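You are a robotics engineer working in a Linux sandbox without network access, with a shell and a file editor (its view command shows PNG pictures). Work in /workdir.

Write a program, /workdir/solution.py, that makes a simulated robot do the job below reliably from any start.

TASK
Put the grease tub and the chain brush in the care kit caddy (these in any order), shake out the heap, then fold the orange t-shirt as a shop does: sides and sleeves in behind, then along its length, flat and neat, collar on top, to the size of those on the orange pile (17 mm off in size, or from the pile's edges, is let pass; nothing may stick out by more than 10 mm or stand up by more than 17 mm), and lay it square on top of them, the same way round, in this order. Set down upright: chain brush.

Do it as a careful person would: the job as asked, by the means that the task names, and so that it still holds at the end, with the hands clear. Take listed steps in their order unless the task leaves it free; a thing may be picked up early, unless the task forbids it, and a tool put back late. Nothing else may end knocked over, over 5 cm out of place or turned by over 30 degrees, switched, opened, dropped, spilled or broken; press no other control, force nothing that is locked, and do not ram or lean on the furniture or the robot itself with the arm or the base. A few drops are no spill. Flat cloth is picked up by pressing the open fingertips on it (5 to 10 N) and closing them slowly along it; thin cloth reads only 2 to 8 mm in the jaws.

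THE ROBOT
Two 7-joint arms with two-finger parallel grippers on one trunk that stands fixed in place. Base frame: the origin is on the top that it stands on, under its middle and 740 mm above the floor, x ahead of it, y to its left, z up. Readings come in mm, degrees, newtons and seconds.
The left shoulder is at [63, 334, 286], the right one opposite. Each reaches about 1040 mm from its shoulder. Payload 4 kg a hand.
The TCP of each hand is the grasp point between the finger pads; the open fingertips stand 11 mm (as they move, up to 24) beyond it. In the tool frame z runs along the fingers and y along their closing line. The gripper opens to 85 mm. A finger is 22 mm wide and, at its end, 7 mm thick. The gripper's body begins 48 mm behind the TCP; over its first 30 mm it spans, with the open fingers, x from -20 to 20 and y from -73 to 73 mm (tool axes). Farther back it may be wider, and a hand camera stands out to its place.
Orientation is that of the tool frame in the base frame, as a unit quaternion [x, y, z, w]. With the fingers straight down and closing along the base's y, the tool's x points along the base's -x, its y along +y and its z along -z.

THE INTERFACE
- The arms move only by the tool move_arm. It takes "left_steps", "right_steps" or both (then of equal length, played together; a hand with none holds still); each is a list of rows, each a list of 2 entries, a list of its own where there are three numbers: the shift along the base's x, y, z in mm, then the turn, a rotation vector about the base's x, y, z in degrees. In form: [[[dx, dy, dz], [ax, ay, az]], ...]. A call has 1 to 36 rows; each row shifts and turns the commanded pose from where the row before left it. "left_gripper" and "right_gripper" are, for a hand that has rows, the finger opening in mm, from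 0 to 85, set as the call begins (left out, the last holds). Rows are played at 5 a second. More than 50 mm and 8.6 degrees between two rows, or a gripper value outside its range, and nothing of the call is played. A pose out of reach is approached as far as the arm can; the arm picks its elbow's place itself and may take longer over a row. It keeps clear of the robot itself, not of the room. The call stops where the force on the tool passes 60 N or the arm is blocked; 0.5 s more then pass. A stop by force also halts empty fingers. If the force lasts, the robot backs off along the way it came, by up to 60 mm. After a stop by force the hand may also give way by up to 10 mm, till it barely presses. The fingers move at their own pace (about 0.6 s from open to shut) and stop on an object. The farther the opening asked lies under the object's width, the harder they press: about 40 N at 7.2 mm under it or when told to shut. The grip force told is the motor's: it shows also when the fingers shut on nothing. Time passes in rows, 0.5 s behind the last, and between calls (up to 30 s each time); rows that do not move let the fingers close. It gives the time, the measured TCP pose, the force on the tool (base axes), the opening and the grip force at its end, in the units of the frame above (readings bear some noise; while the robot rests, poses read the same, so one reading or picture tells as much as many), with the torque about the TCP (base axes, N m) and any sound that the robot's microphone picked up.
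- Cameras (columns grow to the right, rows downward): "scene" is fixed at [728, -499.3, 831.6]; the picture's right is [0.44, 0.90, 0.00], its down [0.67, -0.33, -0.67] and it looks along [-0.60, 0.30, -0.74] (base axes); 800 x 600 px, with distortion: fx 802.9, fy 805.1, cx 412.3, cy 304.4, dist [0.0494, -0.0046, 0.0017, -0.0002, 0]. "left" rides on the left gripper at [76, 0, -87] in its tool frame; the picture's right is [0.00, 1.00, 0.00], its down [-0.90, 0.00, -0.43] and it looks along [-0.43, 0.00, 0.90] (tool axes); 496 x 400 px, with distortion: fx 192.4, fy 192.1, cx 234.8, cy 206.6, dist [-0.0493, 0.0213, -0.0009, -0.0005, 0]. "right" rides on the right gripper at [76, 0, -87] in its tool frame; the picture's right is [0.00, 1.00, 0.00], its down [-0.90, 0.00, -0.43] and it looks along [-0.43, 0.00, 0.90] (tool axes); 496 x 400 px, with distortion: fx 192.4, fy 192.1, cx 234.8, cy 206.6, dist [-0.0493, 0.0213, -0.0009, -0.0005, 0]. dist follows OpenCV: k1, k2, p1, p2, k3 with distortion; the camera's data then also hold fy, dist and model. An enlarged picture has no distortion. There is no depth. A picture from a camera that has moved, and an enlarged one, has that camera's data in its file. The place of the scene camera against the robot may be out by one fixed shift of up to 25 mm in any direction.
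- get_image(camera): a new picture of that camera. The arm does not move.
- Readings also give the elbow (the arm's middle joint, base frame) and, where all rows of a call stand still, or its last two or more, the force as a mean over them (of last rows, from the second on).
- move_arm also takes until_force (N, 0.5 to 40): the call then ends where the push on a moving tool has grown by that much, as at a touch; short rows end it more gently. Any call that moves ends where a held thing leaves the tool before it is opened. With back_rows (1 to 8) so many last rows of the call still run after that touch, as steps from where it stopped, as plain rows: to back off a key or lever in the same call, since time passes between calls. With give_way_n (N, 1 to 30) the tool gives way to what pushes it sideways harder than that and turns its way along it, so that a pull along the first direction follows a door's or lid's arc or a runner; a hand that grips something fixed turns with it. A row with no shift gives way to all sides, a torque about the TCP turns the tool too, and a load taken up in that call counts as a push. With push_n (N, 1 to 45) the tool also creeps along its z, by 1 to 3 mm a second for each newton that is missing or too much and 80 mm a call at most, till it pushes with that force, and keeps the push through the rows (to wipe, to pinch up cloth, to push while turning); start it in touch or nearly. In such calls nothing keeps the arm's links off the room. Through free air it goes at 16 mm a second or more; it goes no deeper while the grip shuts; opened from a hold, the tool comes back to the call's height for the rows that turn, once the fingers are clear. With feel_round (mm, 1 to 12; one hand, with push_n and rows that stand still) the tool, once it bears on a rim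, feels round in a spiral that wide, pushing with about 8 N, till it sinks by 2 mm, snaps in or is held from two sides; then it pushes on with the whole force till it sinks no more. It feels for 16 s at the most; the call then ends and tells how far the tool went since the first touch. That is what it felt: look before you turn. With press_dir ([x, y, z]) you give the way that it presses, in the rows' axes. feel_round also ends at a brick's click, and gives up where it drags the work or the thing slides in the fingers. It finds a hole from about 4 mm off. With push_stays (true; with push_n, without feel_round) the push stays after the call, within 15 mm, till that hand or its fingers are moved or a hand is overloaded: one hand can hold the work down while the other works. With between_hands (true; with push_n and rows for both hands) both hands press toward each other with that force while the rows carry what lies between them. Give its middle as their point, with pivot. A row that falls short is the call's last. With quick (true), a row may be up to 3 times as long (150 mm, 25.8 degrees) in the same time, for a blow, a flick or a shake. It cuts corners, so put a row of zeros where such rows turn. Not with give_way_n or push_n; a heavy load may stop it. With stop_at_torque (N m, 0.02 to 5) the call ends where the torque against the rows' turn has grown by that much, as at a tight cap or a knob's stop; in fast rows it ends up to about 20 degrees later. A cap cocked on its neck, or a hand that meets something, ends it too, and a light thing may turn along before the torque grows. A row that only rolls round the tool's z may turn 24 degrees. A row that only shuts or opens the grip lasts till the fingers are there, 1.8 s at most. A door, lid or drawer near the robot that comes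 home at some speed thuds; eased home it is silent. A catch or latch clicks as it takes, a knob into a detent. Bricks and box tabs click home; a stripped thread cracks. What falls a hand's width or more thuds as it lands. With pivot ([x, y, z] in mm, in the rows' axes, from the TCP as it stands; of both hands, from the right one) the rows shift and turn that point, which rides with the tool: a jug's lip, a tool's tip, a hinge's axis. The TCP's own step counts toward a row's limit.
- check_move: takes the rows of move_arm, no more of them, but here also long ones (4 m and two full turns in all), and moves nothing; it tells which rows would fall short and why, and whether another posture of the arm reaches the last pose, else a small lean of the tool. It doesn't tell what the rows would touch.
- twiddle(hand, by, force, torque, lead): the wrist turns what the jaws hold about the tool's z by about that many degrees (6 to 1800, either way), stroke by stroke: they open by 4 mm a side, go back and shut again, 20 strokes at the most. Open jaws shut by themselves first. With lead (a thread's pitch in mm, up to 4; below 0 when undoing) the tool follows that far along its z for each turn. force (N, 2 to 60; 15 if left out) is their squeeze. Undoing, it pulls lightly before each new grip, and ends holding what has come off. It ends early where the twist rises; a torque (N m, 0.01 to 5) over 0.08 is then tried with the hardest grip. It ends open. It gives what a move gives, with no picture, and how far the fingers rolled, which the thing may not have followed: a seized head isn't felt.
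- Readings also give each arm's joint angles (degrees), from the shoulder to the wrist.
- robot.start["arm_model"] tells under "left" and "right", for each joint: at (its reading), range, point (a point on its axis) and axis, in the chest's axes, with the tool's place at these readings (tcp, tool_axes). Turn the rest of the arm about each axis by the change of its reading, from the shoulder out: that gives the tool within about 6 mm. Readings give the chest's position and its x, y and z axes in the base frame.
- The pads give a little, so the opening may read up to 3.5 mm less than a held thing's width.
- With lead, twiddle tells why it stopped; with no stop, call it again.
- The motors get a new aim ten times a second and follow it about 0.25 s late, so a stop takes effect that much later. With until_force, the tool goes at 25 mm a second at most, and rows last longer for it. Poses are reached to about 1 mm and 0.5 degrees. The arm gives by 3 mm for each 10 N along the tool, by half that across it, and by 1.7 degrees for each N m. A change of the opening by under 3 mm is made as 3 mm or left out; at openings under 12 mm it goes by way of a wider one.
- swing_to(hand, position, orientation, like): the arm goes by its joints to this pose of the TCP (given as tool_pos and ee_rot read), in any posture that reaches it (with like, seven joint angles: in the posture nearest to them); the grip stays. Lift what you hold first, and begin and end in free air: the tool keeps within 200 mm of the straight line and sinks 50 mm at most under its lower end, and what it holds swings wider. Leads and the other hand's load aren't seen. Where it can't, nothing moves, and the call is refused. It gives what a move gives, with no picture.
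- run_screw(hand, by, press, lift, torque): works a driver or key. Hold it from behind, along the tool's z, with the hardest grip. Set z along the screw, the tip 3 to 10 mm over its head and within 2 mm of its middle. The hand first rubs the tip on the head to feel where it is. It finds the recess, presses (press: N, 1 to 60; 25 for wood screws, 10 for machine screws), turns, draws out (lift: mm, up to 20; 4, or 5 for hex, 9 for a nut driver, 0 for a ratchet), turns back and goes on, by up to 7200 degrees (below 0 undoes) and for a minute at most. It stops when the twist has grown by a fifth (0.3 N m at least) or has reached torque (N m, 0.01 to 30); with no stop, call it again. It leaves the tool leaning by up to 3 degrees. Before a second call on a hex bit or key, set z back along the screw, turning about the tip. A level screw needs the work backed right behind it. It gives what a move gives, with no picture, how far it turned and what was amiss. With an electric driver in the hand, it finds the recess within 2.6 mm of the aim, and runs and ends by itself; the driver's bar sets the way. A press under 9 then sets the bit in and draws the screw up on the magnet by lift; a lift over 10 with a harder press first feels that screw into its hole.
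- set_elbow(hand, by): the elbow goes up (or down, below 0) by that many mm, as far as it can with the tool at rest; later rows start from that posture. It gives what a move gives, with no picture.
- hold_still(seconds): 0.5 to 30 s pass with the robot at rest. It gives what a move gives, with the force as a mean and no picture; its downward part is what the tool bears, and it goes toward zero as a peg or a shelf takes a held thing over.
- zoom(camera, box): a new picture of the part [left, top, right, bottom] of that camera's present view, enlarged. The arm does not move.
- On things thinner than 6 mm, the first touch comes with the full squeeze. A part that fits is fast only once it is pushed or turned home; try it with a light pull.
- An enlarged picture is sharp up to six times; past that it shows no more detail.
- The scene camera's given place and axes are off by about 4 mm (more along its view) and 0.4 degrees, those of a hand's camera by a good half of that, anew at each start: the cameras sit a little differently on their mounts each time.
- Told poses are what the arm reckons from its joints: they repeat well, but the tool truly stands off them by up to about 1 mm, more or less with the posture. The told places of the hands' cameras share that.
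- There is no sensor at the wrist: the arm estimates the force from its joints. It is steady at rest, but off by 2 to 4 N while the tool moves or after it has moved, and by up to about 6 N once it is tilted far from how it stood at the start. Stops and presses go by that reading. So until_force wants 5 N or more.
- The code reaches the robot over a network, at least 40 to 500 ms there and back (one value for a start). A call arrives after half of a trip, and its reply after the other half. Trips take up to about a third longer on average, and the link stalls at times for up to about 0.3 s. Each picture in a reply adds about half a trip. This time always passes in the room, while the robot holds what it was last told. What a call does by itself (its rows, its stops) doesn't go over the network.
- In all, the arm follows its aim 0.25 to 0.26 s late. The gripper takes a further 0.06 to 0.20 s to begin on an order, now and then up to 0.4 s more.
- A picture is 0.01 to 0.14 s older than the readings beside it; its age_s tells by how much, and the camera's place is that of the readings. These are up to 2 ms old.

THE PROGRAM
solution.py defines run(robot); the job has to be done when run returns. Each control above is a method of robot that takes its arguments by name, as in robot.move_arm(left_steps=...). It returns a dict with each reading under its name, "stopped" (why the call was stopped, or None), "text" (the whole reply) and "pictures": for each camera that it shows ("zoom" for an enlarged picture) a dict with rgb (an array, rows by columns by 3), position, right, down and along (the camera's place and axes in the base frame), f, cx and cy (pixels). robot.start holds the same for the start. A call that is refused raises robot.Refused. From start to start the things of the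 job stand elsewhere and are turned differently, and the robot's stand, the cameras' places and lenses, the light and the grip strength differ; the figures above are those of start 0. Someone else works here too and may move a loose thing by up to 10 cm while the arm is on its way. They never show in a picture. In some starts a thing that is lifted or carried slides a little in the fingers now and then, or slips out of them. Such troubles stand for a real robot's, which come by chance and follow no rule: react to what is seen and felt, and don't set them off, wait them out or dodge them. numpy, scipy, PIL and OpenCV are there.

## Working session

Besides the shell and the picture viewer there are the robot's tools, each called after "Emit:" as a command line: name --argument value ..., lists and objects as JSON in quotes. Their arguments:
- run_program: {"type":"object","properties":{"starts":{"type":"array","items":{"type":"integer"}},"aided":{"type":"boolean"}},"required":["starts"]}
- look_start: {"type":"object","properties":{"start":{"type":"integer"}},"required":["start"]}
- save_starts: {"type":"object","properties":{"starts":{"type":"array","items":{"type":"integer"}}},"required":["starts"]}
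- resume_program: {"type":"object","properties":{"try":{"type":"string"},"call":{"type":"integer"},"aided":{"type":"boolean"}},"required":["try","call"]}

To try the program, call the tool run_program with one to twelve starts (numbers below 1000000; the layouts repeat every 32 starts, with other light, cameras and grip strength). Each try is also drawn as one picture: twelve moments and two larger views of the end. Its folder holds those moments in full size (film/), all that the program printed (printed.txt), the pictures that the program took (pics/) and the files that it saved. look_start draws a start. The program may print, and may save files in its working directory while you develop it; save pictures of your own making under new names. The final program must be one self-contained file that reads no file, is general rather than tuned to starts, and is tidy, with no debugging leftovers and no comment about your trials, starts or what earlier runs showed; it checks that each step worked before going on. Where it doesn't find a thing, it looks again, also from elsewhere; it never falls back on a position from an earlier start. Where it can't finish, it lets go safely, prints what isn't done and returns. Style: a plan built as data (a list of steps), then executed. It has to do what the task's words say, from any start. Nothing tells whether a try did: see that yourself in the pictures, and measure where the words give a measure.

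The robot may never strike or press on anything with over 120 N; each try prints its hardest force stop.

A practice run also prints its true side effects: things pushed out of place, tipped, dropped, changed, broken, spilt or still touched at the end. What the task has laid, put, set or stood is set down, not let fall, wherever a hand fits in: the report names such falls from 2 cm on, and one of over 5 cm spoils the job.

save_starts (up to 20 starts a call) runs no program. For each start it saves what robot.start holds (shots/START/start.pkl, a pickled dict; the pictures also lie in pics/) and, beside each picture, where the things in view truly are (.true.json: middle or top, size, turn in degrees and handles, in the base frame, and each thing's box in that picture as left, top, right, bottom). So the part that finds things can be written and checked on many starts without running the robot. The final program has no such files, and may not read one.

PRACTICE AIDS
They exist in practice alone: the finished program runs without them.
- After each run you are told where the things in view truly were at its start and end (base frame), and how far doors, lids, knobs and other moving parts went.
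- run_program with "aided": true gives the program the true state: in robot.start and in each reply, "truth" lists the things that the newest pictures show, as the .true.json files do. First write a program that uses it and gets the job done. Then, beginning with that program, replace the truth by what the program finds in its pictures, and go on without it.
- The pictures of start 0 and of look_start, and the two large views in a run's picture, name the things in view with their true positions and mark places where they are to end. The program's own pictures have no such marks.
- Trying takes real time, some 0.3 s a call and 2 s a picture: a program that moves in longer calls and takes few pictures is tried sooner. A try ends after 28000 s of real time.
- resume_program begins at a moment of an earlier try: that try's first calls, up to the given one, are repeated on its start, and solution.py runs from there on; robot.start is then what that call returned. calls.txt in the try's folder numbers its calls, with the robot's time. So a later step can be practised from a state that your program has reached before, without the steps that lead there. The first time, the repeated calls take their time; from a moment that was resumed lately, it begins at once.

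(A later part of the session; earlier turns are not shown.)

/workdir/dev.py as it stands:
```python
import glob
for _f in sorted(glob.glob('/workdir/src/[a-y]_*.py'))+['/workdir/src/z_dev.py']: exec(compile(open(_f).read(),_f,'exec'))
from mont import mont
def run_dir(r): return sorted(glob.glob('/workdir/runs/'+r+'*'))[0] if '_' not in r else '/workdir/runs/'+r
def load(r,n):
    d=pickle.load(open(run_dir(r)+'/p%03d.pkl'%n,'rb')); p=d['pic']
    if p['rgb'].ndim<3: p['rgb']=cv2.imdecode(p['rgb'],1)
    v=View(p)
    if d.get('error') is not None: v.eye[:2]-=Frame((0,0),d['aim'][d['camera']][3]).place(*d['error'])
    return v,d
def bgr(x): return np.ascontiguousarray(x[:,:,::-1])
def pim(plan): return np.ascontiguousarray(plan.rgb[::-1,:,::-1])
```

```bash
cd /workdir && cat src/h_fold.py src/i_pile.py src/y_plan.py src/z_dev.py; cat ex28.py; cat build.sh
```

```text
# ---------------------------------------------------------------------------------------------
# Folding
# ---------------------------------------------------------------------------------------------
ARCH = np.array([[0.12, 0.45], [0.3, 0.85], [0.5, 1.0], [0.7, 0.8], [0.88, 0.3], [1.0, 0.0]])
FOLDED_WIDTH, FOLDED_LENGTH = 186.0, 241.0


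def cloth_points(job):
    """The places that the shirt covers, in its own frame."""
    plan, mask = job.sight
    return job.shirt.own(plan.grid[opened(mask, 3)])


def collar_top(own):
    return np.percentile(own[own[:, 1] > -60, 1], 99.7)


def side_edges(own, y, band=12):
    """Where the outline lies on either side, the wall's side first."""
    return np.percentile(own[abs(own[:, 1] - y) < band, 0], [99.5, 0.5])


def align_frame(job, lowest):
    """Lays the shirt's frame along the middle of the folded strip, with its origin at the collar's top."""
    own, rows = cloth_points(job), np.arange(lowest, -40, 15)
    slope, offset = np.polyfit(rows, [side_edges(own, y).mean() for y in rows], 1)
    job.shirt = Frame(job.shirt.place(offset, 0), job.shirt.angle + np.degrees(np.arctan(slope)))
    job.shirt = Frame(job.shirt.place(0, collar_top(cloth_points(job))), job.shirt.angle)
    return cloth_points(job)


def find_cuff(job, side):
    """Where to pinch a sleeve: its distance from the middle line, and its y."""
    own = cloth_points(job) * [side, 1]
    upper = own[own[:, 1] > -175]
    reach = upper @ [1, 0.15]
    return upper[reach > reach.max() - 3].mean(0) - [7, 4]


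def tucked_in(job, side):
    """How far the outline falls short at a shoulder or under an arm."""
    plan, mask = job.sight
    places = job.shirt.place(side * np.array([130, 150, HALF_BODY, HALF_BODY]), np.array([-38, -50, -215, -240]))
    return max(-plan.sample(depth_map(plan, mask), places).min(), 0)


def stretch_sleeves(job):
    """Draws the sleeves apart until the chest lies flat."""
    arms, shirt, sides = job.arms, job.shirt, {"left": 1, "right": -1}
    cuffs = {hand: find_cuff(job, side) for hand, side in sides.items()}
    slack = {hand: 2 * tucked_in(job, side) for hand, side in sides.items()}
    log("cuffs", np.round(list(cuffs.values())).tolist(), "slack", np.round(list(slack.values()))) #DEV
    spots = {hand: (*shirt.place(sides[hand] * x, y), shirt.angle) for hand, (x, y) in cuffs.items()}
    arms.travel({hand: [u, v, 130, yaw] for hand, (u, v, yaw) in spots.items()})
    take_edges(arms, spots, {hand: -side * shirt.across for hand, side in sides.items()}, least=1.5)
    ends = {hand: [*shirt.place(sides[hand] * min(x + slack[hand] + 4, 222), max(y, -135)), 18, shirt.angle] for hand, (x, y) in cuffs.items()}
    with contextlib.suppress(Slip):
        arms.go(arms.plan({hand: [moved(arms.aim[hand][:4], up=10), end, moved(end, up=-10)] for hand, end in ends.items()}, spacing=20), step=6)
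    arms.grip(HANDS, 30)
    locate_shirt(job)


def turn_over(arms, targets, heights):
    """Carries the pinched cloth over in an arch, to a stop for each hand."""
    stops = {}
    for hand, target in targets.items():
        start = arms.aim[hand][:4]
        stops[hand] = [moved(start + (target - start) * share, up=heights[hand] * rise) for share, rise in ARCH]
    arms.travel(stops, step=30)
    check_hold(arms, targets)


def fold_side(job, side):
    """Folds one side with its sleeve in over the back."""
    arms, shirt, second = job.arms, job.shirt, side > 0
    own = cloth_points(job) * [side, 1]
    hem = np.percentile(own[(own[:, 0] > 110) & (own[:, 0] < 140), 1], 0.3)
    edge, far_edge = side_edges(own, hem + 22)
    grips = {"left": (edge - 6, hem + 18), "right": find_cuff(job, side)}
    creases = {"left": (edge + far_edge + FOLDED_WIDTH) / 2, "right": FOLDED_WIDTH / 2}
    if second:
        creases = {"left": side_edges(own, hem + 50, 30)[1] + FOLDED_WIDTH, "right": side_edges(own, -110, 50)[1] + FOLDED_WIDTH}
    log("grips", side, np.round(list(grips.values())).tolist(), np.round(list(creases.values())), round(tucked_in(job, side))) #DEV
    spots = {hand: (*shirt.place(side * x, y), shirt.angle) for hand, (x, y) in grips.items()}
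    arms.travel({hand: [u, v, 130, yaw] for hand, (u, v, yaw) in spots.items()})
    take_edges(arms, spots, {hand: -side * shirt.across for hand in HANDS}, least=1.2, from_outside=DEV["still"])
    allowance = {"left": 14, "right": 9} if DEV["still"] else {"left": 17, "right": 11}
    levels = {"left": 12, "right": 21 if second else 15}
    turn_over(arms, {hand: np.array([*shirt.place(side * (2 * creases[hand] - x + allowance[hand]), y), levels[hand], shirt.angle])
                     for hand, (x, y) in grips.items()}, {"left": 45, "right": 0.7 * (grips["right"][0] - creases["right"])})
    stroke_out(arms, -side * shirt.across, 22, levels)
    survey(job)


def spare_length(job, hand):
    """By how much the shirt is still too long on the side on which a hand holds its hem."""
    centre = job.shirt.place(0, -240)
    plan = job.arms.look(hand).plan(centre - 130, centre + 130, 20)
    own = job.shirt.own(plan.grid[opened(orange(plan.rgb) & plan.seen, 2)]) * [1 if hand == "left" else -1, 1]
    fold = np.median([own[abs(own[:, 0] - x) < 4, 1].min(initial=-230) for x in range(30, 75, 5)])
    log("fold", hand, fold.round()) #DEV
    return np.clip(6 - fold - FOLDED_LENGTH, 0, 22)


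def fold_length(job):
    """Folds the hem up to the shoulders."""
    own = align_frame(job, -390)
    arms, shirt = job.arms, job.shirt
    grips = {hand: (x, own[abs(own[:, 0] - x) < 10, 1].min() + 9) for hand, x in zip(HANDS, side_edges(own, -395, 20) + [-16, 16])}
    hem = np.mean([y for x, y in grips.values()])
    log("grips", np.round(list(grips.values())).tolist(), "widths", [int(-np.diff(side_edges(own, y))[0]) for y in (-400, -330, -260, -190, -120, -60)]) #DEV
    yaws = {"left": shirt.angle + 90, "right": shirt.angle + 270}
    spots = {hand: (*shirt.place(x, y), yaws[hand]) for hand, (x, y) in grips.items()}
    arms.travel({"left": [[60, 330, 250, -20], [*spots["left"][:2], 100, yaws["left"]]],
                 "right": [[250, 80, 250, 130], [*spots["right"][:2], 100, yaws["right"]]]})
    take_edges(arms, spots, {hand: shirt.along for hand in HANDS}, 44, from_outside=True)
    turn_over(arms, {hand: np.array([*shirt.place(x, -118 + hem - y), 26, yaws[hand]]) for hand, (x, y) in grips.items()},
              {hand: 135 for hand in HANDS})
    arms.go(arms.plan({hand: [moved(arms.aim[hand][:4], 2 * spare_length(job, hand) * shirt.along)] for hand in HANDS}), step=10)
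    stroke_out(arms, shirt.along, 30, {hand: 29 for hand in HANDS})
    arms.travel({"left": [moved(arms.aim["left"][:4], up=90), [*shirt.place(100, -200), 250, 0]],
                 "right": [moved(arms.aim["right"][:4], up=130), [380, 0, 260, 120]]})


def calibrate_camera(job):
    """Looks at the shirt twice from one place, with the hand turned half round: what differs is the camera's own error."""
    arms, centre, seen = job.arms, job.shirt.place(0, -115), []
    arms.camera_error["left"] = np.zeros(2)
    for yaw in (90, -90):
        arms.travel({"left": [*(centre - CAMERA_OUT * toward(yaw)), 420 - CAMERA_UP, yaw]})
        plan = close_look(arms, "left", centre - 165, centre + 165, 15)
        seen.append(plan.grid[cloth_mask(plan)].mean(0))
    arms.camera_error["left"] = np.clip(Frame(seen[1], 90).own(seen[0]) / 2, -8, 8)
    log("camera error", arms.camera_error["left"].round(1)) #DEV


# ---------------------------------------------------------------------------------------------
# Onto the pile
# ---------------------------------------------------------------------------------------------
PILE_AREA = ((-560.0, BENCH_EDGE), (-60.0, 220.0))
PILE_TOP = 62.0
DRAWN_OUT = ((-0.085, 1.04), (0.09, 0.87), (0.37, 0.64), (0.645, 0.385), (0.855, 0.17))


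def pass_post(arms, direction, yaw):
    """Swings the left arm between its own foot and the post, to the given side of them."""
    arms.swing("left", np.array([*(FOOT["left"] + 235 * toward(direction)), 385, direction + yaw, 0, 0]))


def go_round(arms, first, last, yaw):
    arms.travel({"left": [*(FOOT["left"] + 235 * toward(first)), 385, first + yaw]})
    pass_post(arms, last, yaw)


def find_pile(job):
    arms = job.arms
    go_round(arms, -20, -100, -20)
    arms.travel({"left": viewpoint((-270, -30), 480, -120)})
    plan = arms.look("left").plan(*PILE_AREA, PILE_TOP - 10, 2)
    centre = plan.grid[cloth_mask(plan)].mean(0)
    arms.travel({"left": viewpoint(centre, 420, -120)})
    plan = close_look(arms, "left", centre - 190, centre + 190, PILE_TOP - 10)
    mask = cloth_mask(plan)
    centre = plan.grid[mask].mean(0)
    fits = [fit_outline(plan, mask, FOLDED, Frame(centre + 113 * toward(angle), angle)) for angle in (60, 90, 120)]
    job.pile, misfit = min(fits, key=lambda fit: np.abs(fit[1]).mean())
    log("pile", job.pile.origin.round(), round(job.pile.angle, 1), np.abs(misfit).mean().round(1)) #DEV
    go_round(arms, -100, -20, -20)


def hanging(frame, width, z):
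    """Stops for both hands as they hold the folded shirt by its shoulders; the frame points the way its collar will."""
    return pair(frame.origin, frame.angle - 90, width, z, (frame.angle - 270, frame.angle + 90))


def pinch_layers(arms, shirt, places, inner, outer):
    """Pinches the folded shirt from its upper edge to a line across it, with the inner fingers kept on that line."""
    opening, width = outer - inner, places[1] - places[0]
    line = Frame(shirt.place(places.mean(), (inner + outer) / 2), shirt.angle + 180)
    arms.grip(HANDS, opening)
    arms.steer(in_turn(hanging(line, width, 40)), cant=0)
    arms.go({hand: grazing(arms.aim[hand], opening) for hand in HANDS}, step=10)
    for gap in (*np.linspace(opening, 15, 6)[1:], 0):
        by = (opening - 15) / 10 - 0.5 if gap else 3
        arms.go({hand: grazing(moved(arms.aim[hand], by * line.along), max(gap, 10)) for hand in HANDS}, grip=gap)


def take_shoulders(job):
    """Pinches all layers of the folded shirt at both its shoulders, and lifts it."""
    survey(job, -120, 400, 12)
    own = align_frame(job, -200)
    arms, shirt = job.arms, job.shirt
    sides = np.percentile(own[abs(own[:, 1] + 90) < 25, 0], [0.5, 99.5])
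    places, top = sides + [20, -20], collar_top(own)
    edge = np.mean([own[abs(own[:, 0] - x) < 8, 1].max() for x in places])
    fold = np.mean([own[abs(own[:, 0] - x) < 15, 1].min() for x in places / 2])
    inner, width = edge - 82, places[1] - places[0]
    line = Frame(shirt.place(places.mean(), (inner + edge) / 2), shirt.angle + 180)
    log("shoulders", sides.round(), "top", top.round(), "edge", edge.round(), "L", (top - fold).round(), "inner", (inner - top).round()) #DEV
    arms.travel({"left": [*line.place(130, 60), 240, line.angle - 270]})
    arms.travel({"right": [[400, 120, 260, 130], [*line.place(-110, -20), 220, line.angle + 30]]})
    arms.steer(in_turn(hanging(line, width + 30, 130)))
    pinch_layers(arms, shirt, places, inner, edge + 2)
    log("layers", arms.gap("left"), arms.gap("right")) #DEV
    line = Frame(shirt.place(places.mean(), inner + 9), line.angle)
    way = ((15, 55), (50, 120), (105, 175), (155, 240))
    arms.steer(in_turn(*[hanging(Frame(line.place(0, y), line.angle), width, z) for y, z in way]), step=25)
    check_hold(arms, HANDS)
    job.held = width, inner - fold + 5, top - fold - 17


def lay_on_pile(job):
    """Carries the hanging shirt round the post and draws it onto the pile, its fold first."""
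    arms, pile, (width, reach, length) = job.arms, job.pile, job.held
    fold = -106 - length / 2

    def over_pile(*way):
        return in_turn(*[hanging(Frame(pile.place(0, y), pile.angle), width, PILE_TOP + z) for y, z in way])

    clear = reach + 45
    way = [Frame((10, 160), 125), Frame((-120, 90), 110), Frame((pile.origin[0] - 10, 40), (pile.angle + 100) / 2)]
    arms.steer(in_turn(*[hanging(frame, width, PILE_TOP + clear + z) for frame, z in zip(way, (-10, 0, 0))]), step=35)
    arms.steer(over_pile((-130, clear), (fold - 8, clear - 6)), step=30)
    check_hold(arms, HANDS)
    arms.steer(over_pile(*[(fold + y * reach, z * reach) for y, z in DRAWN_OUT], (fold + reach, 10)), step=20)
    check_hold(arms, HANDS)
    arms.grip(HANDS, 36)
    with contextlib.suppress(OutOfReach):
        arms.steer(over_pile((fold + reach + 8, 14), (5, 14)), step=12, spacing=25, graze=True)
    with contextlib.suppress(OutOfReach):
        arms.steer({hand: [moved(arms.aim[hand][:4], -10 * pile.along, 50)] for hand in HANDS}, step=25)
    arms.steer(in_turn(hanging(Frame(pile.place(0, -60), pile.angle), width + 50, 240)), step=25, spacing=70)
    arms.steer({"right": [[-50, 110, 260, 170], [200, 150, 300, 120]]}, spacing=70)


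def pile_relief(job):
    """Places on the pile, in its own frame, with the height of the top shirt at each."""
    arms, centre, yaw = job.arms, job.pile.place(0, -112), -120
    views = []
    for side in (0, -1, 1):
        arms.travel({"left": viewpoint(centre + side * 70 * left_of(toward(yaw)), 410, yaw)}, grip=60)
        arms.untwist("left")
        views.append(close_view(arms, "left", centre - 150, centre + 150, 80))
    log("PILE", DEV["n"] - 4) #DEV
    own = np.stack(np.meshgrid(np.arange(-100, 100.0), np.arange(-235, 10.0)), -1)
    return own, relief(views, job.pile.place(own[..., 0], own[..., 1]), PILE_TOP + np.arange(-4, 62, 1.5)) - PILE_TOP


def humps(own, height, least):
    """The places that stand up, from the fold to the collar."""
    height = ndimage.gaussian_filter(height, 4) * np.all(np.abs(own - [0, -112]) < [78, 98], -1)
    found = []
    while height.max() > least and len(found) < 7:
        found.append(own.reshape(-1, 2)[np.argmax(height)])
        log("pat", found[-1], height.max().round()) #DEV
        height[norm(own - found[-1]) < 36] = 0
    return sorted(found, key=lambda hump: hump[1])


def pat(arms, stop):
    """Presses the left hand's fingertips on a place, from above."""
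    arms.travel({"left": moved(stop, up=61)}, grip=22)
    low = arms.plan({"left": [stop]})["left"][-1]
    arms.go({"left": [moved(low, up=61), low, low, moved(low, up=61)]}, step=21)


def pat_down(job):
    """Presses the places that stand up."""
    arms, pile = job.arms, job.pile
    for least in (30, 33, 34):
        spots = [pile.place(*hump) for hump in humps(*pile_relief(job), least)]
        if not spots:
            return
        for spot in spots:
            pat(arms, [*spot, PILE_TOP + 9, nearest_yaw("left", spot, pile.angle, -130)])
    pile_relief(job)


# ---------------------------------------------------------------------------------------------
# The plan
# ---------------------------------------------------------------------------------------------
PLAN = [
    ("make room", make_room, ()),
    ("find the care kit", look_over_kit, ()),
    ("put the grease tub in the caddy", stow, (TUB,)),
    ("put the chain brush in the caddy", stow, (BRUSH,)),
    ("open the heap", open_heap, ()),
    ("shake the shirt by its sleeves", shake_by_sleeves, ()),
    ("shake the shirt by its hem", shake_by_hem, ()),
    ("lay the shirt face down", lay_face_down, ()),
    ("stretch the sleeves", stretch_sleeves, ()),
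    ("fold the first side in", fold_side, (-1,)),
    ("fold the second side in", fold_side, (1,)),
    ("fold the shirt along its length", fold_length, ()),
    ("check the hand's camera", calibrate_camera, ()),
    ("find the pile", find_pile, ()),
    ("lift the folded shirt", take_shoulders, ()),
    ("lay the shirt on the pile", lay_on_pile, ()),
    ("pat the shirt flat", pat_down, ()),
]


class Job:
    """What is known about the bench."""

    def __init__(self, robot):
        self.arms = Arms(robot)
        self.caddy, self.bottles, self.places = None, [], {}
        self.shirt, self.sight, self.pile = None, None, None
        self.hem, self.held = None, None


def run(robot):
    job = Job(robot)
    for name, action, arguments in PLAN:
        for attempt in range(3):
            log("==", name, "call", DEV.get("calls", 0), "pic", DEV["n"]) #DEV
            dev_save(job, name) #DEV
            try:
                action(job, *arguments)
                break
            except Trouble as trouble:
                print("TROUBLE", name, trouble)
                log("TROUBLE", trouble) #DEV
                if action is not stow:
                    return
                job.arms.grip(["right"], arguments[0]["size"][0] + 20)
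                job.arms.go({"right": backed_off(job.arms.aim["right"], 80)})
                look_over_kit(job)


import pickle, time, builtins
def log(*a):
    with open("log.txt", "a") as f: builtins.print(*a, file=f)
DEV = {"n": 0, "t": time.time(), "truth": None}
def dev_shirt(reply):
    for t in reply.get("truth") or []:
        if t["name"] == "orange t-shirt":
            DEV["truth"] = t
            return t
def dev_corners():
    t = DEV["truth"]
    return np.array([BENCH.T @ c for c in t["own_corners"] + [t["neck"]]])
def trace_move(arms, chains, first, reply, before, options):
    for line in reply["text"].split("\n"):
        if not line.startswith(("left_", "right_", "time_s", "chest", "left joints", "right joints", "stopped in row 1 (", "stops so")):
            log("   >", line[:200])
    n = len(next(iter(chains.values()))[first:first + 37])
    full = {h: chains[h][first:first + 37] if h in chains else np.tile(arms.aim[h], (n, 1)) for h in HANDS}
    sw = {h: np.linspace(arms.chain[h].swivel(before[h]), arms.chain[h].swivel(arms.joints(h)), n) for h in HANDS}
    DEV["calls"] = DEV.get("calls", 0) + 1
    for h in chains:
        c = full[h]
        cl = clearances(h, c, arms.gap(h), sw[h], arms.things, arm_balls(other(h), full[other(h)], arms.gap(other(h)), sw[other(h)])[0])
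        tight = {k: (int(v.min()), int(v.argmin())) for k, v in cl.items() if v.min() < 10}
        q = arms.measured(h)
        log("#%d %s %2d r%3.0f t%.1f" % (DEV["calls"], h[0], len(c) - 1, time.time() - DEV["t"], reply["time_s"]), np.round(q).astype(int).tolist(),
              "e%.1f" % norm(q[:3] - arms.aim[h][:3]), "F", np.round(arms.force(h)).astype(int).tolist(), "gap", arms.gap(h),
              options or "", "sw%d" % sw[h][-1], "q", " ".join("%d" % j for j in arms.joints(h)), ("TIGHT %s" % tight) if tight else "")
    DEV["t"] = time.time()
def trace_picture(arms, camera, box, reply):
    DEV["n"] += 1
    DEV["calls"] = DEV.get("calls", 0) + 1
    t = dev_shirt(reply)
    log("#%d pic" % DEV["calls"], DEV["n"], camera, "zoom" if box is not None else "", *([np.round(dev_corners()).astype(int).tolist(), "open", t["lies_open"], "top", t["top_z"]] if t else []))
    p = dict(reply["pictures"][camera if box is None else "zoom"])
    p["rgb"] = cv2.imencode(".png", p["rgb"])[1]
    pickle.dump({"pic": p, "truth": reply.get("truth"), "aim": arms.aim, "camera": camera, "error": arms.camera_error.get(camera)}, open("p%03d.pkl" % DEV["n"], "wb"))
    DEV["t"] = time.time()
def dev_draw(name, plan, mask=None, points=(), lines=()):
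    im = np.ascontiguousarray(plan.rgb[:, :, ::-1])
    if mask is not None:
        cv2.drawContours(im, cv2.findContours(mask.astype(np.uint8), cv2.RETR_LIST, cv2.CHAIN_APPROX_NONE)[0], -1, (255, 255, 0), 1)
    px = lambda p: np.round((np.asarray(p)[..., :2] - plan.low) / plan.scale).astype(np.int32)
    for l in lines:
        cv2.polylines(im, [px(l)], True, (255, 0, 0), 1)
    for p in points:
        cv2.circle(im, tuple(px(p).tolist()), 4, (0, 255, 0), -1)
    cv2.imwrite("d%03d_%s.jpg" % (DEV["n"], name), im[::-1])

def dev_thing(robot, name, key="centre"):
    for t in robot.start.get("truth") or []:
        if t["name"] == name and key in t:
            return BENCH.T @ t[key]
def dev_variant(robot, n):
    return int(abs(robot.start["left_tool_pos"][0] + robot.start["right_tool_pos"][1]) * 10) % n

def dev_save(job, name):
    fr = lambda f: None if f is None else (f.origin.round(1).tolist(), round(float(f.angle), 2))
    state = {"name": name, "call": DEV.get("calls", 0), "time": job.arms.reading["time_s"], "caddy": fr(job.caddy), "bottles": [(c.round().tolist(), h) for c, h in job.bottles],
             "places": {k: fr(f) for k, f in job.places.items()}, "shirt": fr(job.shirt), "pile": fr(job.pile), "hem": job.hem, "held": job.held and [float(x) for x in job.held],
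             "aim": {h: q.round(2).tolist() for h, q in job.arms.aim.items()}}
    with open("states.txt", "a") as f: builtins.print(repr(state), file=f)
def dev_job(robot, run='', name=''):
    dev_resume(robot)
    job = Job(robot)
    st = min([s for s in DEV_STATES if run in s['run'] and name in s['name']], key=lambda s: sum(norm(np.array(s["aim"][h][:3]) - job.arms.aim[h][:3]) for h in HANDS) + abs(s.get("time", robot.start["time_s"]) - robot.start["time_s"]) * 100)
    fr = lambda f: None if f is None else Frame(*f)
    job.caddy, job.shirt, job.pile = fr(st["caddy"]), fr(st["shirt"]), fr(st["pile"])
    job.hem, job.held = st.get("hem"), st.get("held")
    job.bottles = [(np.array(c), h) for c, h in st["bottles"]]
    job.places = {k: fr(f) for k, f in st["places"].items()}
    job.arms.things = kit_rods(job)
    DEV["calls"] = st["call"]; DEV["start"] = st["run"]
    log("resumed", st["run"], st["name"], st["call"], robot.start["time_s"])
    return job
def dev_resume(robot, arms=None):
    if "arm_model" not in robot.start:
        robot.start["arm_model"] = DEV_MODEL
DEV_MODEL = {'left': {'at': [46.39, 37.13, 1.99, 43.58, -1.21, 99.3, 134.96], 'range': [[-175.0, 175.0], [-126.0, 126.0], [-175.0, 175.0], [2.0, 145.0], [-175.0, 175.0], [-117.0, 117.0], [-175.0, 175.0]], 'point': [[60.0, 330.0, -128.3], [63.9, 333.7, 0.0], [156.1, 246.2, 167.8], [239.2, 149.7, 335.4], [380.1, -0.3, 369.0], [453.9, -74.3, 386.1], [453.8, -74.5, 218.6]], 'axis': [[0.0, 0.0, -1.0], [0.7241, 0.6897, 0.0], [0.4163, -0.4371, 0.7973], [0.7046, 0.7093, 0.0209], [0.6977, -0.6978, 0.1618], [0.7071, 0.7071, 0.0001], [0.0001, 0.0, -1.0]], 'slides': [False, False, False, False, False, False, False], 'tcp': [453.8, -74.5, 76.6], 'tool_axes': [[-1.0, -0.0006, -0.0001], [-0.0006, 1.0, 0.0], [0.0001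, 0.0, -1.0]]}, 'right': {'at': [-13.77, 17.53, 31.51, 77.56, -9.08, 87.4, -135.48], 'range': [[-175.0, 175.0], [-126.0, 126.0], [-175.0, 175.0], [2.0, 145.0], [-175.0, 175.0], [-117.0, 117.0], [-175.0, 175.0]], 'point': [[60.0, -330.0, -128.3], [58.7, -335.2, 0.0], [118.7, -356.5, 200.6], [184.7, -367.0, 400.3], [337.6, -508.4, 389.8], [413.2, -582.5, 385.0], [413.3, -582.3, 217.6]], 'axis': [[0.0, 0.0, 1.0], [0.238, 0.9713, 0.0], [-0.2925, 0.0717, -0.9536], [0.6869, 0.7095, -0.1574], [-0.7126, 0.7001, 0.0453], [0.7008, 0.7134, 0.0003], [-0.0002, -0.0002, 1.0]], 'slides': [False, False, False, False, False, False, False], 'tcp': [413.4, -582.3, 75.5], 'tool_axes': [[-1.0, -0.0005, -0.0002], [-0.0005, 1.0, 0.0002], [0.0002, 0.0002, -1.0]]}}


def shots(arms, down=200, half=130):
    q = (arms.aim["left"] + arms.aim["right"]) / 2
    arms.look("scene", arms.look("scene").box_round([[q[0] + a, q[1] + b, z] for a in (-half, half) for b in (-half, half) for z in (max(q[2] - down, 0), q[2] + 20)]))




def snap(job, name):
    job.arms.look("scene")
    C = job.shirt.own(dev_corners()[:, :2]).round().astype(int)
    log("snap", name, "n%d,%d h%d,%d %d,%d" % (*C[4], *C[0], *C[1]), job.arms.gap("left"), job.arms.gap("right"))


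def top_outline(views, own, grid, height):
    z = PILE_TOP + np.maximum(ndimage.gaussian_filter(height, 3), 8)
    pixels = views[0].project(np.dstack([grid, z])).astype(np.float32)
    colour = ndimage.binary_fill_holes(closed(orange(cv2.remap(views[0].rgb, pixels[..., 0], pixels[..., 1], cv2.INTER_LINEAR)), 9))
    neck = (own[..., 1] > -58) & (abs(own[..., 0]) < 45)
    return blobs(opened(ndimage.binary_fill_holes(colour & (height > np.where(neck, 2, 11))), 4), 100)[0]
def measure(job):
    arms, centre, yaw = job.arms, job.pile.place(0, -112), -120
    views = []
    for side in (0, -1, 1):
        arms.travel({"left": viewpoint(centre + side * 70 * left_of(toward(yaw)), 410, yaw)}, grip=60)
        arms.untwist("left")
        views.append(close_view(arms, "left", centre - 150, centre + 150, 80))
    log("PILE", DEV["n"] - 4)
    own = np.stack(np.meshgrid(np.arange(-120, 120.0), np.arange(-250, 35.0)), -1); grid = job.pile.place(own[..., 0], own[..., 1])
    height = relief(views, grid, PILE_TOP + np.arange(-4, 62, 1.5)) - PILE_TOP
    return own[top_outline(views, own, grid, height)]
def tug(job, x, y, sense, by):
    arms, pile = job.arms, job.pile
    spot, out = pile.place(x, y - sense * 9), sense * pile.along
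    yaw = nearest_yaw("left", spot, pile.angle + 90, -190)
    arms.travel({"left": [*spot, PILE_TOP + 70, yaw]}, grip=38)
    low = arms.plan({"left": [[*spot, PILE_TOP + 5, yaw]]}, 38, cant=0)["left"][-1]
    arms.go({"left": [moved(low, up=60), moved(grazing(low, 38), up=PILE_TOP + 5)]}, step=13)
    for gap in (28, 18, 0):
        arms.go({"left": moved(arms.aim["left"], -5 * out)}, grip=gap)
    with contextlib.suppress(Slip):
        arms.go({"left": [moved(arms.aim["left"], up=8), moved(arms.aim["left"], by * out, 8)]}, step=6)
    arms.grip(["left"], 26)
    arms.go({"left": [moved(arms.aim["left"], 18 * out, 4), moved(arms.aim["left"], 18 * out, 60)]}, step=12)
def tug_test(job):
    own = measure(job)
    if DEV["fold"]:
        tug(job, 0, np.median([own[abs(own[:, 0] - x) < 2, 1].min() for x in range(-20, 21, 5)]), -1, 12)
    else:
        for x in (-68, 68):
            tug(job, x, own[abs(own[:, 0] - x) < 8, 1].max(), 1, 12)
    measure(job)
_run = run
def run(robot):
    v = dev_variant(robot, 4); DEV["still"] = v % 2; DEV["fold"] = v // 2; log("variant", v)
    PLAN[:] = [p for p in PLAN if p[1] is not stow]
    PLAN[-1] = ("pat", pat_once, ())
    PLAN.append(("tug", tug_test, ()))
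    _run(robot)
def pat_once(job):
    for hump in humps(*pile_relief(job), 30):
        spot = job.pile.place(*hump)
        pat(job.arms, [*spot, PILE_TOP + 9, nearest_yaw("left", spot, job.pile.angle, -130)])
#!/bin/bash
cd /workdir; cat src/[a-y]_*.py src/z_dev.py "$@" > solution.py; python3 -c "import ast;ast.parse(open('solution.py').read())"; date
```

```bash
cd /workdir && for s in 1 11 19 0 5 12 4 8 23 13 16 21; do echo "== $s"; grep -E "^(variant|fold (left|right)|shoulders|layers|camera error|TROUBLE|pinch missed)" runs/059_start$s/log.txt | cut -c1-160 | tr '\n' ';'; echo; done; cat pk.py; cat fin.py; cat st.py
```

```text
== 1
variant 0;fold left -264.0;fold right -263.0;camera error [-1.5 -8. ];shoulders [-98. 100.] top 1.0 edge -11.0 L 257.0 inner -94.0;layers 2.1 7.6;
== 11
variant 0;fold left -264.0;fold right -253.0;camera error [ 0.3 -0.2];shoulders [-91.  92.] top 1.0 edge -9.0 L 252.0 inner -93.0;layers 7.3 7.3;
== 19
variant 0;fold left -274.0;fold right -247.0;camera error [-2.3 -0.2];shoulders [-91.  93.] top 0.0 edge -13.0 L 251.0 inner -95.0;layers 5.5 8.8;
== 0
variant 1;fold left -269.0;fold right -246.0;camera error [1.1 1.8];shoulders [-92.  91.] top 0.0 edge -3.0 L 238.0 inner -85.0;layers 0.0 8.0;TROUBLE the cloth has slipped from the fingers;
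== 5
variant 1;fold left -255.0;fold right -260.0;camera error [-2.3 -1.3];shoulders [-98.  99.] top 1.0 edge -22.0 L 256.0 inner -106.0;layers 5.9 6.4;
== 12
variant 1;TROUBLE stopped in row 8 (left hand): the arm was blocked (upper arm on something outside); the commanded pose is now the measured one;
== 4
variant 2;fold left -257.0;fold right -246.0;camera error [1.7 2.3];shoulders [-90.  91.] top 1.0 edge -5.0 L 243.0 inner -88.0;layers 6.8 7.2;
== 8
variant 2;fold left -255.0;fold right -244.0;camera error [ 1.7 -6.3];shoulders [-93.  92.] top 1.0 edge -10.0 L 248.0 inner -93.0;layers 4.8 7.8;
== 23
variant 2;fold left -260.0;fold right -259.0;camera error [-2.7  0.1];shoulders [-90.  90.] top 0.0 edge -2.0 L 245.0 inner -84.0;layers 7.1 6.3;
== 13
variant 3;pinch missed ['right'];fold left -283.0;fold right -247.0;camera error [0.5 5.4];shoulders [-93.  93.] top 1.0 edge -10.0 L 253.0 inner -93.0;layers 4.9 7.3;
== 16
variant 3;fold left -255.0;fold right -261.0;camera error [-2.5 -4.1];shoulders [-96.  97.] top 1.0 edge -4.0 L 245.0 inner -87.0;layers 0.0 5.1;TROUBLE the cloth has slipped from the fingers;
== 21
variant 3;pinch missed ['right'];fold left -261.0;fold right -251.0;camera error [0.8 2.5];shoulders [-95.  94.] top 1.0 edge -11.0 L 253.0 inner -94.0;layers 7.7 7.3;
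"pk.py RUN scale: face-down packages in their aligned frames"
from dev import *
import sys,re
run_,sc=sys.argv[1],float(sys.argv[2])
class J: pass
ims=[]
for d in sorted(glob.glob('runs/%s_start*'%run_),key=lambda d:int(d.split('start')[1])):
    L=open(d+'/log.txt').read(); S=[eval(l.replace('np.float64','')) for l in open(d+'/states.txt')]
    pics={m[0]:int(m[1]) for m in re.findall(r'== (.*) call \d+ pic (\d+)',L)}; st={s['name']:s for s in S}; name='lift the folded shirt'
    if name not in pics: continue
    v,dd=load(d[5:],pics[name]+2); j=J(); j.shirt=Frame(*st[name]['shirt']); plan=v.plan(np.add(CLOTH_AREA[0],[-60,0]),CLOTH_AREA[1],12); j.sight=plan,cloth_mask(plan); align_frame(j,-200); F=j.shirt
    X,Y=np.meshgrid(np.arange(115,-115,-sc),np.arange(15,-260,-sc)); px=v.project(np.dstack([F.place(X,Y),np.interp(-Y,[20,45,200,230],[8,26,26,14])])).astype(np.float32)
    im=bgr(cv2.remap(cv2.GaussianBlur(v.rgb,(0,0),0.3*sc),px[...,0],px[...,1],cv2.INTER_LINEAR)); im=np.clip(im*200./np.median(im[...,2]),0,255).astype(np.uint8)
    p=lambda x,y:(int((115-x)/sc),int((15-y)/sc))
    for y in (0,-50,-75,-100,-225,-240):
        for x in (-72,72): cv2.line(im,p(x-6,y),p(x+6,y),(255,255,0),1)
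    t=[t for t in dd['truth'] or [] if t['name']=='orange t-shirt']
    if t:
        C=F.own(np.array([BENCH.T@c for c in t[0]['own_corners']+[t[0]['neck']]])[:,:2])
        for c in C: cv2.circle(im,p(*c),3,(0,255,0),-1)
    cv2.putText(im,d.split('start')[1],(3,16),0,0.6,(0,255,255),2); ims.append(im)
n=6; ims+=[ims[0]*0]*(-len(ims)%n)
cv2.imwrite('v/a.png',np.vstack([np.hstack(ims[i:i+n]) for i in range(0,len(ims),n)]))
"fin.py RUN [scale]: outline of the laid shirt against the true pile, before and after the pats"
from dev import *
import sys,re
run_=sys.argv[1]; sc=float(sys.argv[2]) if len(sys.argv)>2 else 1.0
def truth(r,n,f):
    for m in range(n,0,-1):
        ts=[t for t in load(r,m)[1]['truth'] or [] if f(t)]
        if ts: return max(ts,key=lambda t:t['centre'][2])
ims=[]
for d in sorted(glob.glob('runs/%s_start*'%run_),key=lambda d:int(d.split('start')[1])):
    r=d[5:]; L=open(d+'/log.txt').read(); P=[int(x) for x in re.findall(r'^PILE (\d+)',L,re.M)]
    if not P: print(r,*re.findall('TROUBLE.*',L)); continue
    out=[]
    for n in (P[0],P[-1]):
        t=truth(r,n,lambda t:t['name'].startswith('folded')); F=Frame((BENCH.T@t['centre'])[:2],135+t['yaw']); vs=[load(r,n+k)[0] for k in (0,2,4)]
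        X,Y=np.meshgrid(np.arange(125,-125,-1.),np.arange(140,-140,-1.)); G=F.place(X,Y); H=relief(vs,G,np.arange(58,124,1.5)); Z=np.maximum(ndimage.gaussian_filter(H,3),70)
        def ortho(v):
            px=v.project(np.dstack([G,Z])).astype(np.float32); return cv2.remap(cv2.GaussianBlur(v.rgb,(0,0),0.4),px[...,0],px[...,1],cv2.INTER_LINEAR)
        im=ortho(vs[0]); col=ndimage.binary_fill_holes(closed(orange(im),9))
        m=blobs(opened(ndimage.binary_fill_holes(col&((H>73)|(Y>50)&(abs(X)<45)&(H>64))),4),100)[0]
        xs=[np.median(f(np.where(m,X,np.nan)[60:220],1)) for f in (np.nanmin,np.nanmax)]; fold=np.nanmedian(np.nanmin(np.where(m,Y,np.nan)[:,65:185],0))
        s=truth(r,n+4,lambda t:t['name']=='orange t-shirt'); C=F.own(np.array([BENCH.T@c for c in s['own_corners']+[s['neck']]])[:,:2])
        out.append('x %4d..%3d (%4d..%3d) y %4d(%4d)..%3d len %d top %d med %d neck %3d,%3d hem %3d %3d'%(*xs,X[m].min(),X[m].max(),fold,Y[m].min(),Y[m].max(),Y[m].max()-Y[m].min(),s['top_z']-62,np.median(H[m])-62,*C[4],C[0,1],C[1,1]))
    print(r[9:].rjust(3),re.findall(r' L \d+',L)[-1],re.findall(r'layers (.*)',L)[-1],out[0][out[0].index('y '):out[0].index(' med')],'->',out[1])
    im=bgr(im); im=np.clip(im*200./np.median(im[...,2][m]),0,255).astype(np.uint8)
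    for c in cv2.findContours(m.astype(np.uint8),cv2.RETR_LIST,cv2.CHAIN_APPROX_NONE)[0]: im[c[::4,0,1],c[::4,0,0]]=(255,255,0)
    cv2.rectangle(im,(30,25),(219,254),(255,255,255),1); im=cv2.resize(im,None,fx=1/sc,fy=1/sc,interpolation=cv2.INTER_AREA); cv2.putText(im,r[9:],(3,16),0,0.6,(0,255,255),2); ims.append(im)
n=6; ims+=[ims[0]*0]*(-len(ims)%n)
cv2.imwrite('v/a.png',np.vstack([np.hstack(ims[i:i+n]) for i in range(0,len(ims),n)]))
"st.py RUN scale which [starts] : the shirt before the named steps (in its own frame), and reliefs on the pile"
from dev import *
import sys,re
run_,sc,which=sys.argv[1],float(sys.argv[2]),sys.argv[3]
dirs=[d for d in sorted(glob.glob('runs/%s_start*'%run_),key=lambda d:int(d.split('start')[1])) if len(sys.argv)<5 or d.split('start')[1] in sys.argv[4:]]
def flat(v,F,x0,x1,y0,y1,z):
    X,Y=np.meshgrid(np.arange(x1,x0,-sc),np.arange(y1,y0,-sc)); P=F.place(X,Y)
    if np.ndim(z): z=cv2.resize(z,X.shape[::-1])
    px=v.project(np.dstack([P,z+0*X])).astype(np.float32); im=cv2.GaussianBlur(v.rgb,(0,0),0.4*sc); im=bgr(cv2.remap(im,px[...,0],px[...,1],cv2.INTER_LINEAR))
    m=orange(im[:,:,::-1]); g=200/max(np.median(im[...,2][m]) if m.any() else 200,60)
    return np.clip(im*g,0,255).astype(np.uint8),(lambda x,y:(int((x1-x)/sc),int((y1-y)/sc)))
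def truth(r,n,f):
    for m in range(n,0,-1):
        ts=[t for t in load(r,m)[1]['truth'] or [] if f(t)]
        if ts: return max(ts,key=lambda t:t['centre'][2])
rows=[]
for d in dirs:
    r=d[5:]; L=open(d+'/log.txt').read(); S=[eval(l.replace('np.float64','')) for l in open(d+'/states.txt')]
    pics={m[0]:int(m[1]) for m in re.findall(r'== (.*) call \d+ pic (\d+)',L)}; st={s['name']:s for s in S}
    ims=[]
    for key,name,box,z,k in (('g','stretch the sleeves',(-270,270,-470,30),6,0),('a','fold the first side in',(-270,270,-470,30),6,0),('b','fold the second side in',(-130,270,-470,30),8,0),('c','fold the shirt along its length',(-130,130,-470,30),10,0),('d','lift the folded shirt',(-130,130,-270,30),16,2)):
        if key in which and name in pics and pics[name]+k:
            im,px=flat(load(r,pics[name]+k)[0],Frame(*st[name]['shirt']),*box,z)
            cv2.rectangle(im,px(92,-2),px(-92,-224),(255,255,0),1); ims.append(im)
    P=[int(x) for x in re.findall(r'^PILE (\d+)',L,re.M)]
    for n in ([P[0]] if P and 'e' in which else [])+([P[-1]] if len(P)>('e' in which) and 'f' in which else []):
        t=truth(r,n,lambda t:t['name'].startswith('folded')); F=Frame((BENCH.T@t['centre'])[:2],135+t['yaw']); vs=[load(r,n+k)[0] for k in (0,2,4)]
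        X,Y=np.meshgrid(np.arange(130,-130,-1.),np.arange(150,-150,-1.)); H=relief(vs,F.place(X,Y),np.arange(58,124,1.5)); Hs=ndimage.gaussian_filter(H,3)
        im,px=flat(vs[0],F,-130,130,-150,150,np.maximum(Hs,70)); m=ndimage.binary_fill_holes(closed(orange(im[:,:,::-1]),4)); inner=~grown(~m,8/sc); h=cv2.resize(H-62,m.shape[::-1])
        c=cv2.applyColorMap(np.clip(h*255/50,0,255).astype(np.uint8),cv2.COLORMAP_TURBO); c[~m]//=4
        s=truth(r,n+4,lambda t:t['name']=='orange t-shirt'); C=F.own(np.array([BENCH.T@c_ for c_ in s['corners']+[s['neck']]])[:,:2])
        print(r,n,'top',s['top_z']-62,'h50,95,99',np.percentile(h[inner],[50,95,99]).round(0),'corners+neck',C.round().astype(int).tolist())
        for i in (im,c): cv2.rectangle(i,px(94.5,114.5),px(-94.5,-114.5),(255,255,255),1); ims.append(i)
    if ims:
        h=max(i.shape[0] for i in ims); row=np.hstack([np.pad(i,((0,h-i.shape[0]),(0,2),(0,0))) for i in ims]); cv2.putText(row,r.split('start')[1],(3,16),0,0.6,(0,255,255),2); rows.append(row)
w=max(r.shape[1] for r in rows); h=max(r.shape[0] for r in rows); rows=[np.pad(r,((0,h+2-r.shape[0]),(0,w-r.shape[1]),(0,0))) for r in rows]
n=max(1,min(len(rows),1900//w)); rows+=[rows[0]*0]*(-len(rows)%n)
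cv2.imwrite('v/a.png',np.vstack([np.hstack(rows[i:i+n]) for i in range(0,len(rows),n)]))
```

```bash
cd /workdir && cat src/f_kit.py
```

```text
# ---------------------------------------------------------------------------------------------
# Finding the care kit
# ---------------------------------------------------------------------------------------------
CADDY_SIZE, CADDY_RIM, TRAY_OFFSET, TRAY_HALF, TRAY_FLOOR = (180.0, 268.0), 22.0, -44.0, 85.0, 4.0
BENCH_EDGE = -250.0


def balanced(plan):
    """The plan's colours as shares of the bench top's grey."""
    rgb = cv2.GaussianBlur(plan.rgb, (0, 0), 0.8).astype(np.float32) + 1
    plain = rgb[plan.seen & (rgb.min(2) > 0.7 * rgb.max(2)) & (rgb[..., 1] < 1.09 * rgb.mean(2))]
    level = plain.sum(1)
    low, high = np.percentile(level, [70, 92])
    return rgb / np.median(plain[(level >= low) & (level <= high)], 0)


def seen_at(plan, image, offset):
    """What each place of a plan finds in an image, so far away from itself."""
    shift = np.column_stack([np.eye(2), -np.asarray(offset) / plan.scale])
    return cv2.warpAffine(image, shift, image.shape[::-1], borderMode=cv2.BORDER_REPLICATE)


def summit(plan, score):
    peak = plan.grid.reshape(-1, 2)[np.argmax(score)]
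    return plan.grid[(score >= 0.9 * score.max()) & (norm(plan.grid - peak) < 8)].mean(0)


def boxes(plan, mask, least):
    """Middle, direction of the long side, width and length of each patch."""
    for part in blobs(mask & plan.seen & (plan.grid[..., 1] > BENCH_EDGE), least):
        centre, (a, b), angle = cv2.minAreaRect(plan.grid[part].astype(np.float32))
        yield Frame(centre, (angle + 90 * (b > a)) % 180), min(a, b), max(a, b), part


def best_box(plan, mask, size, tolerance):
    found = [(np.hypot(width - size[0], length - size[1]), frame)
             for frame, width, length, _ in boxes(plan, mask, 0.4 * size[0] * size[1])]
    misfit, frame = min(found, key=lambda item: item[0], default=(np.inf, None))
    return frame if misfit < tolerance else None


def find_caddy(view, low, high):
    """The caddy: a box of its size that is darker than the bench on all four sides."""
    plan = view.plan(low, high, CADDY_RIM, 2)
    grey = np.log(cv2.GaussianBlur(plan.rgb, (0, 0), 0.7).max(2) + 10.0).astype(np.float32)
    best, found = 0.08, None
    for angle in range(60, 121, 3):
        sides = []
        for turn, reach, length in ((0, *CADDY_SIZE[::-1]), (90, *CADDY_SIZE), (180, *CADDY_SIZE[::-1]), (270, *CADDY_SIZE)):
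            out = toward(angle + turn)
            step = np.clip(seen_at(plan, grey, 6 * out) - seen_at(plan, grey, -4 * out), -0.2, 0.5)
            sides.append(np.mean([seen_at(plan, step, reach / 2 * out + share * length * left_of(out))
                                  for share in np.linspace(-0.45, 0.45, 10)], 0))
        score = (np.min(sides, 0) + np.mean(sides, 0)) / 2 * (np.min(sides, 0) > 0.04)
        if score.max() > best:
            best, found = score.max(), Frame(summit(plan, score), angle)
    log("caddy", round(best, 2)) #DEV
    return found


def find_brush(view, low, high, z=35.0):
    """The brush's wooden back."""
    plan = view.plan(low, high, z)
    colour = balanced(plan)
    r, g, b = cv2.split(colour)
    hue = (g - b) / np.maximum(r - b, 0.01)
    wood = opened((r - b > 0.22 * r) & (r > 0.35) & (hue > 0.3) & (hue < 0.74), 3)
    for part in blobs(wood, 500):
        wood[part] = r[part] > 0.82 * np.percentile(r[part], 70)
    return best_box(plan, opened(wood, 2), (20, 60), 16)


def find_tub(view, low, high, z=38.0):
    """The tub's lid: a round white patch that is brighter than all round it."""
    plan = view.plan(low, high, z)
    colour = balanced(plan)
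    white = cv2.GaussianBlur(closed_grey(colour.min(2), 3), (0, 0), 0.8)
    steps = [np.clip(seen_at(plan, white, 17 * toward(angle)) - seen_at(plan, white, 23.5 * toward(angle)), -0.1, 0.25)
             for angle in range(0, 360, 15)]
    roundness = (np.mean(steps, 0) + np.percentile(steps, 25, axis=0)) / 2
    lettered = cv2.blur(np.clip(colour[..., 0] - colour[..., 1:].max(2), 0, 0.15), (21, 21)) > 0.004
    score = roundness * (1 + lettered) * (cv2.erode(white, disc(14)) > 0.8) * plan.seen * (plan.grid[..., 1] > BENCH_EDGE)
    DEV["tub"] = (score.max(), score[norm(plan.grid - summit(plan, score)) > 25].max()) #DEV
    return Frame(summit(plan, score), 90) if score.max() > 0.15 else None


def find_bottles(view, low, high):
    """Middles and heights of the green and blue bottles and their caps."""
    plan = view.plan(low, high, 20)
    r, g, b = cv2.split(balanced(plan))
    strong = np.maximum(g, b)
    vivid = opened((strong - r > 0.5 * strong) & (strong - r > 0.17) | (strong - r > 0.24), 2)
    for _, width, length, part in boxes(plan, closed(vivid, 3), 80):
        if length < 90:
            tall = width > 25
            seen = view.project([*plan.grid[part].mean(0), plan.z])
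            yield view.on_level(seen, 58 if tall else 18)[0], 98 if tall else 20


# ---------------------------------------------------------------------------------------------
# Putting things in the caddy
# ---------------------------------------------------------------------------------------------
KIT_AREA = ((220.0, BENCH_EDGE), (780.0, 200.0))
TUB = {"name": "grease tub", "find": find_tub, "size": (40, 40, 38), "turns": range(0, 360, 15), "spot": (-30, 35)}
BRUSH = {"name": "chain brush", "find": find_brush, "size": (20, 60, 36), "turns": (0, 180), "spot": (25, -30)}


def bottle_rods(centre, height):
    if height < 50:
        return [upright_rod(centre, height, 9)]
    return [upright_rod(centre, 0.7 * height, 17), upright_rod(centre, height, 6)]


def caddy_rods(caddy):
    corners = caddy.place(np.array([-1, 1, 1, -1, -1]) * (CADDY_SIZE[0] / 2 - 4), np.array([-1, -1, 1, 1, -1]) * (CADDY_SIZE[1] / 2 - 4))
    return [[*a, CADDY_RIM - 5, *b, CADDY_RIM - 5, 5] for a, b in zip(corners, corners[1:])]


def thing_rods(thing, frame):
    width, length, height = thing["size"]
    ends = frame.place(0, np.array([-1, 1]) * (length - width + 1) / 2)
    return [[*ends[0], z, *ends[1], z, width / 2 + 2] for z in (width / 2, height - width / 3)]


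def look_over_kit(job):
    """Finds the caddy, the bottles and the things that belong in the caddy."""
    arms = job.arms
    for centre, height, yaw in (((490, -40), 470, 90), ((540, -60), 430, 60), ((450, -20), 500, 110)):
        arms.travel({"right": [moved(arms.aim["right"][:4], up=max(150 - arms.aim["right"][2], 0)), viewpoint(centre, height, yaw)]})
        arms.untwist("right")
        view = close_view(arms, "right", *KIT_AREA, CADDY_RIM)
        caddy = find_caddy(view, *KIT_AREA)
        bottles = list(find_bottles(view, *KIT_AREA))
        places = {thing["name"]: thing["find"](view, *KIT_AREA) for thing in (TUB, BRUSH)}
        if caddy and all(places.values()):
            job.caddy, job.bottles, job.places = caddy, bottles, places
            return
    raise Trouble("the caddy, the tub or the brush is not in view")


def kit_rods(job, but=None):
    rods = caddy_rods(job.caddy) + [rod for bottle in job.bottles for rod in bottle_rods(*bottle)]
    return np.array(rods + [rod for thing in (TUB, BRUSH) if thing is not but for rod in thing_rods(thing, job.places[thing["name"]])])


def in_tray(job, frame):
    return np.all(np.abs(job.caddy.own(frame.origin) - [0, TRAY_OFFSET]) < TRAY_HALF - 15)


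def backed_off(q, by):
    """The pose drawn back along the fingers."""
    back = np.array(q, float)
    back[..., :3] -= by * tool_axes(q)[..., 2]
    return back


def choose_grasp(arms, thing, frame, opening):
    """The clearest way to take a standing thing by its sides."""
    yaws = [in_range("right", frame.origin, frame.angle + turn) for turn in thing["turns"]]
    poses = np.vstack([with_leans([*frame.origin, z, yaw]) for yaw in yaws for z in (12, 18, 24)])
    sideways = np.abs(np.sum(poses[:, 4:] * left_of(toward(poses[:, 3])).T, 1))
    cost = sum(arms.strain("right", backed_off(poses, by), opening, 0, arms.other_arm("right")) for by in (0, 30)) / 2
    cost += 3 * sideways + 0.8 * poses[:, 2] + 0.04 * np.abs(poses[:, 3] - arms.aim["right"][3])
    return poses[np.argmin(cost)]


def hover_over(job, thing, opening):
    """Brings the open hand over a thing, until a last look shows it still in place. Gives the grasp."""
    arms, frame = job.arms, job.places[thing["name"]]
    for _ in range(4):
        grasp = choose_grasp(arms, thing, frame, opening)
        hover = backed_off(grasp, 80)
        above = backed_off(grasp, 170)
        arms.travel({"right": [[*arms.aim["right"][:3], above[3]], moved(above[:4], up=60)]}, grip=opening)
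        arms.go({"right": above})
        arms.untwist("right")
        arms.go({"right": hover})
        area = frame.origin - 130, frame.origin + 130
        seen = thing["find"](arms.look("right"), *area)
        log("hover", thing["name"], grasp.round(), seen and (seen.origin - frame.origin).round(1)) #DEV
        if seen is None:
            raise Trouble("the %s is no longer where it was seen" % thing["name"])
        shift, turn = seen.origin - frame.origin, wrap(2 * (seen.angle - frame.angle)) / 2
        if norm(shift) < 9 and abs(turn) < 10:
            return moved(grasp, shift)
        frame = seen
    raise Trouble("the %s does not stay in place" % thing["name"])


def carrying_height(job, thing, start, end):
    """How high a thing has to be lifted to pass over all that stands on its way."""
    way = np.linspace(start, end, 30)
    tops = [rod[5] + rod[6] for rod in kit_rods(job, thing)
            if norm(way[:, None] - np.linspace(rod[:2], rod[3:5], 20)).min() < rod[6] + thing["size"][1] / 2 + 4]
    return max(tops + [CADDY_RIM]) + 12


def stow(job, thing):
    """Stands a thing in the caddy's tray, and looks whether it is there."""
    arms, width = job.arms, thing["size"][0]
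    if in_tray(job, job.places[thing["name"]]):
        return
    arms.things = kit_rods(job, thing)
    opening = width + 20
    grasp = hover_over(job, thing, opening)
    if arms.go({"right": [backed_off(grasp, 45), grasp]}, step=5, until_force=7):
        raise Trouble("the fingers met something on their way to the %s" % thing["name"])
    arms.grip(["right"], width - 7, rows=3)
    if abs(arms.gap("right") - width) > 5:
        raise Trouble("the %s is not in the jaws" % thing["name"])
    spot = job.caddy.place(thing["spot"][0], thing["spot"][1] + TRAY_OFFSET)
    lifted = moved(grasp, up=carrying_height(job, thing, grasp[:2], spot))
    over = moved(lifted, spot - grasp[:2])
    arms.go({"right": [lifted, lifted, over, over]}, step=35)
    arms.go({"right": moved(grasp, spot - grasp[:2], TRAY_FLOOR - 4)}, step=5, until_force=7)
    arms.grip(["right"], opening)
    arms.go({"right": backed_off(arms.aim["right"], 110)})
    look_over_kit(job)
    if not in_tray(job, job.places[thing["name"]]):
        raise Trouble("the %s is not in the caddy" % thing["name"])
```

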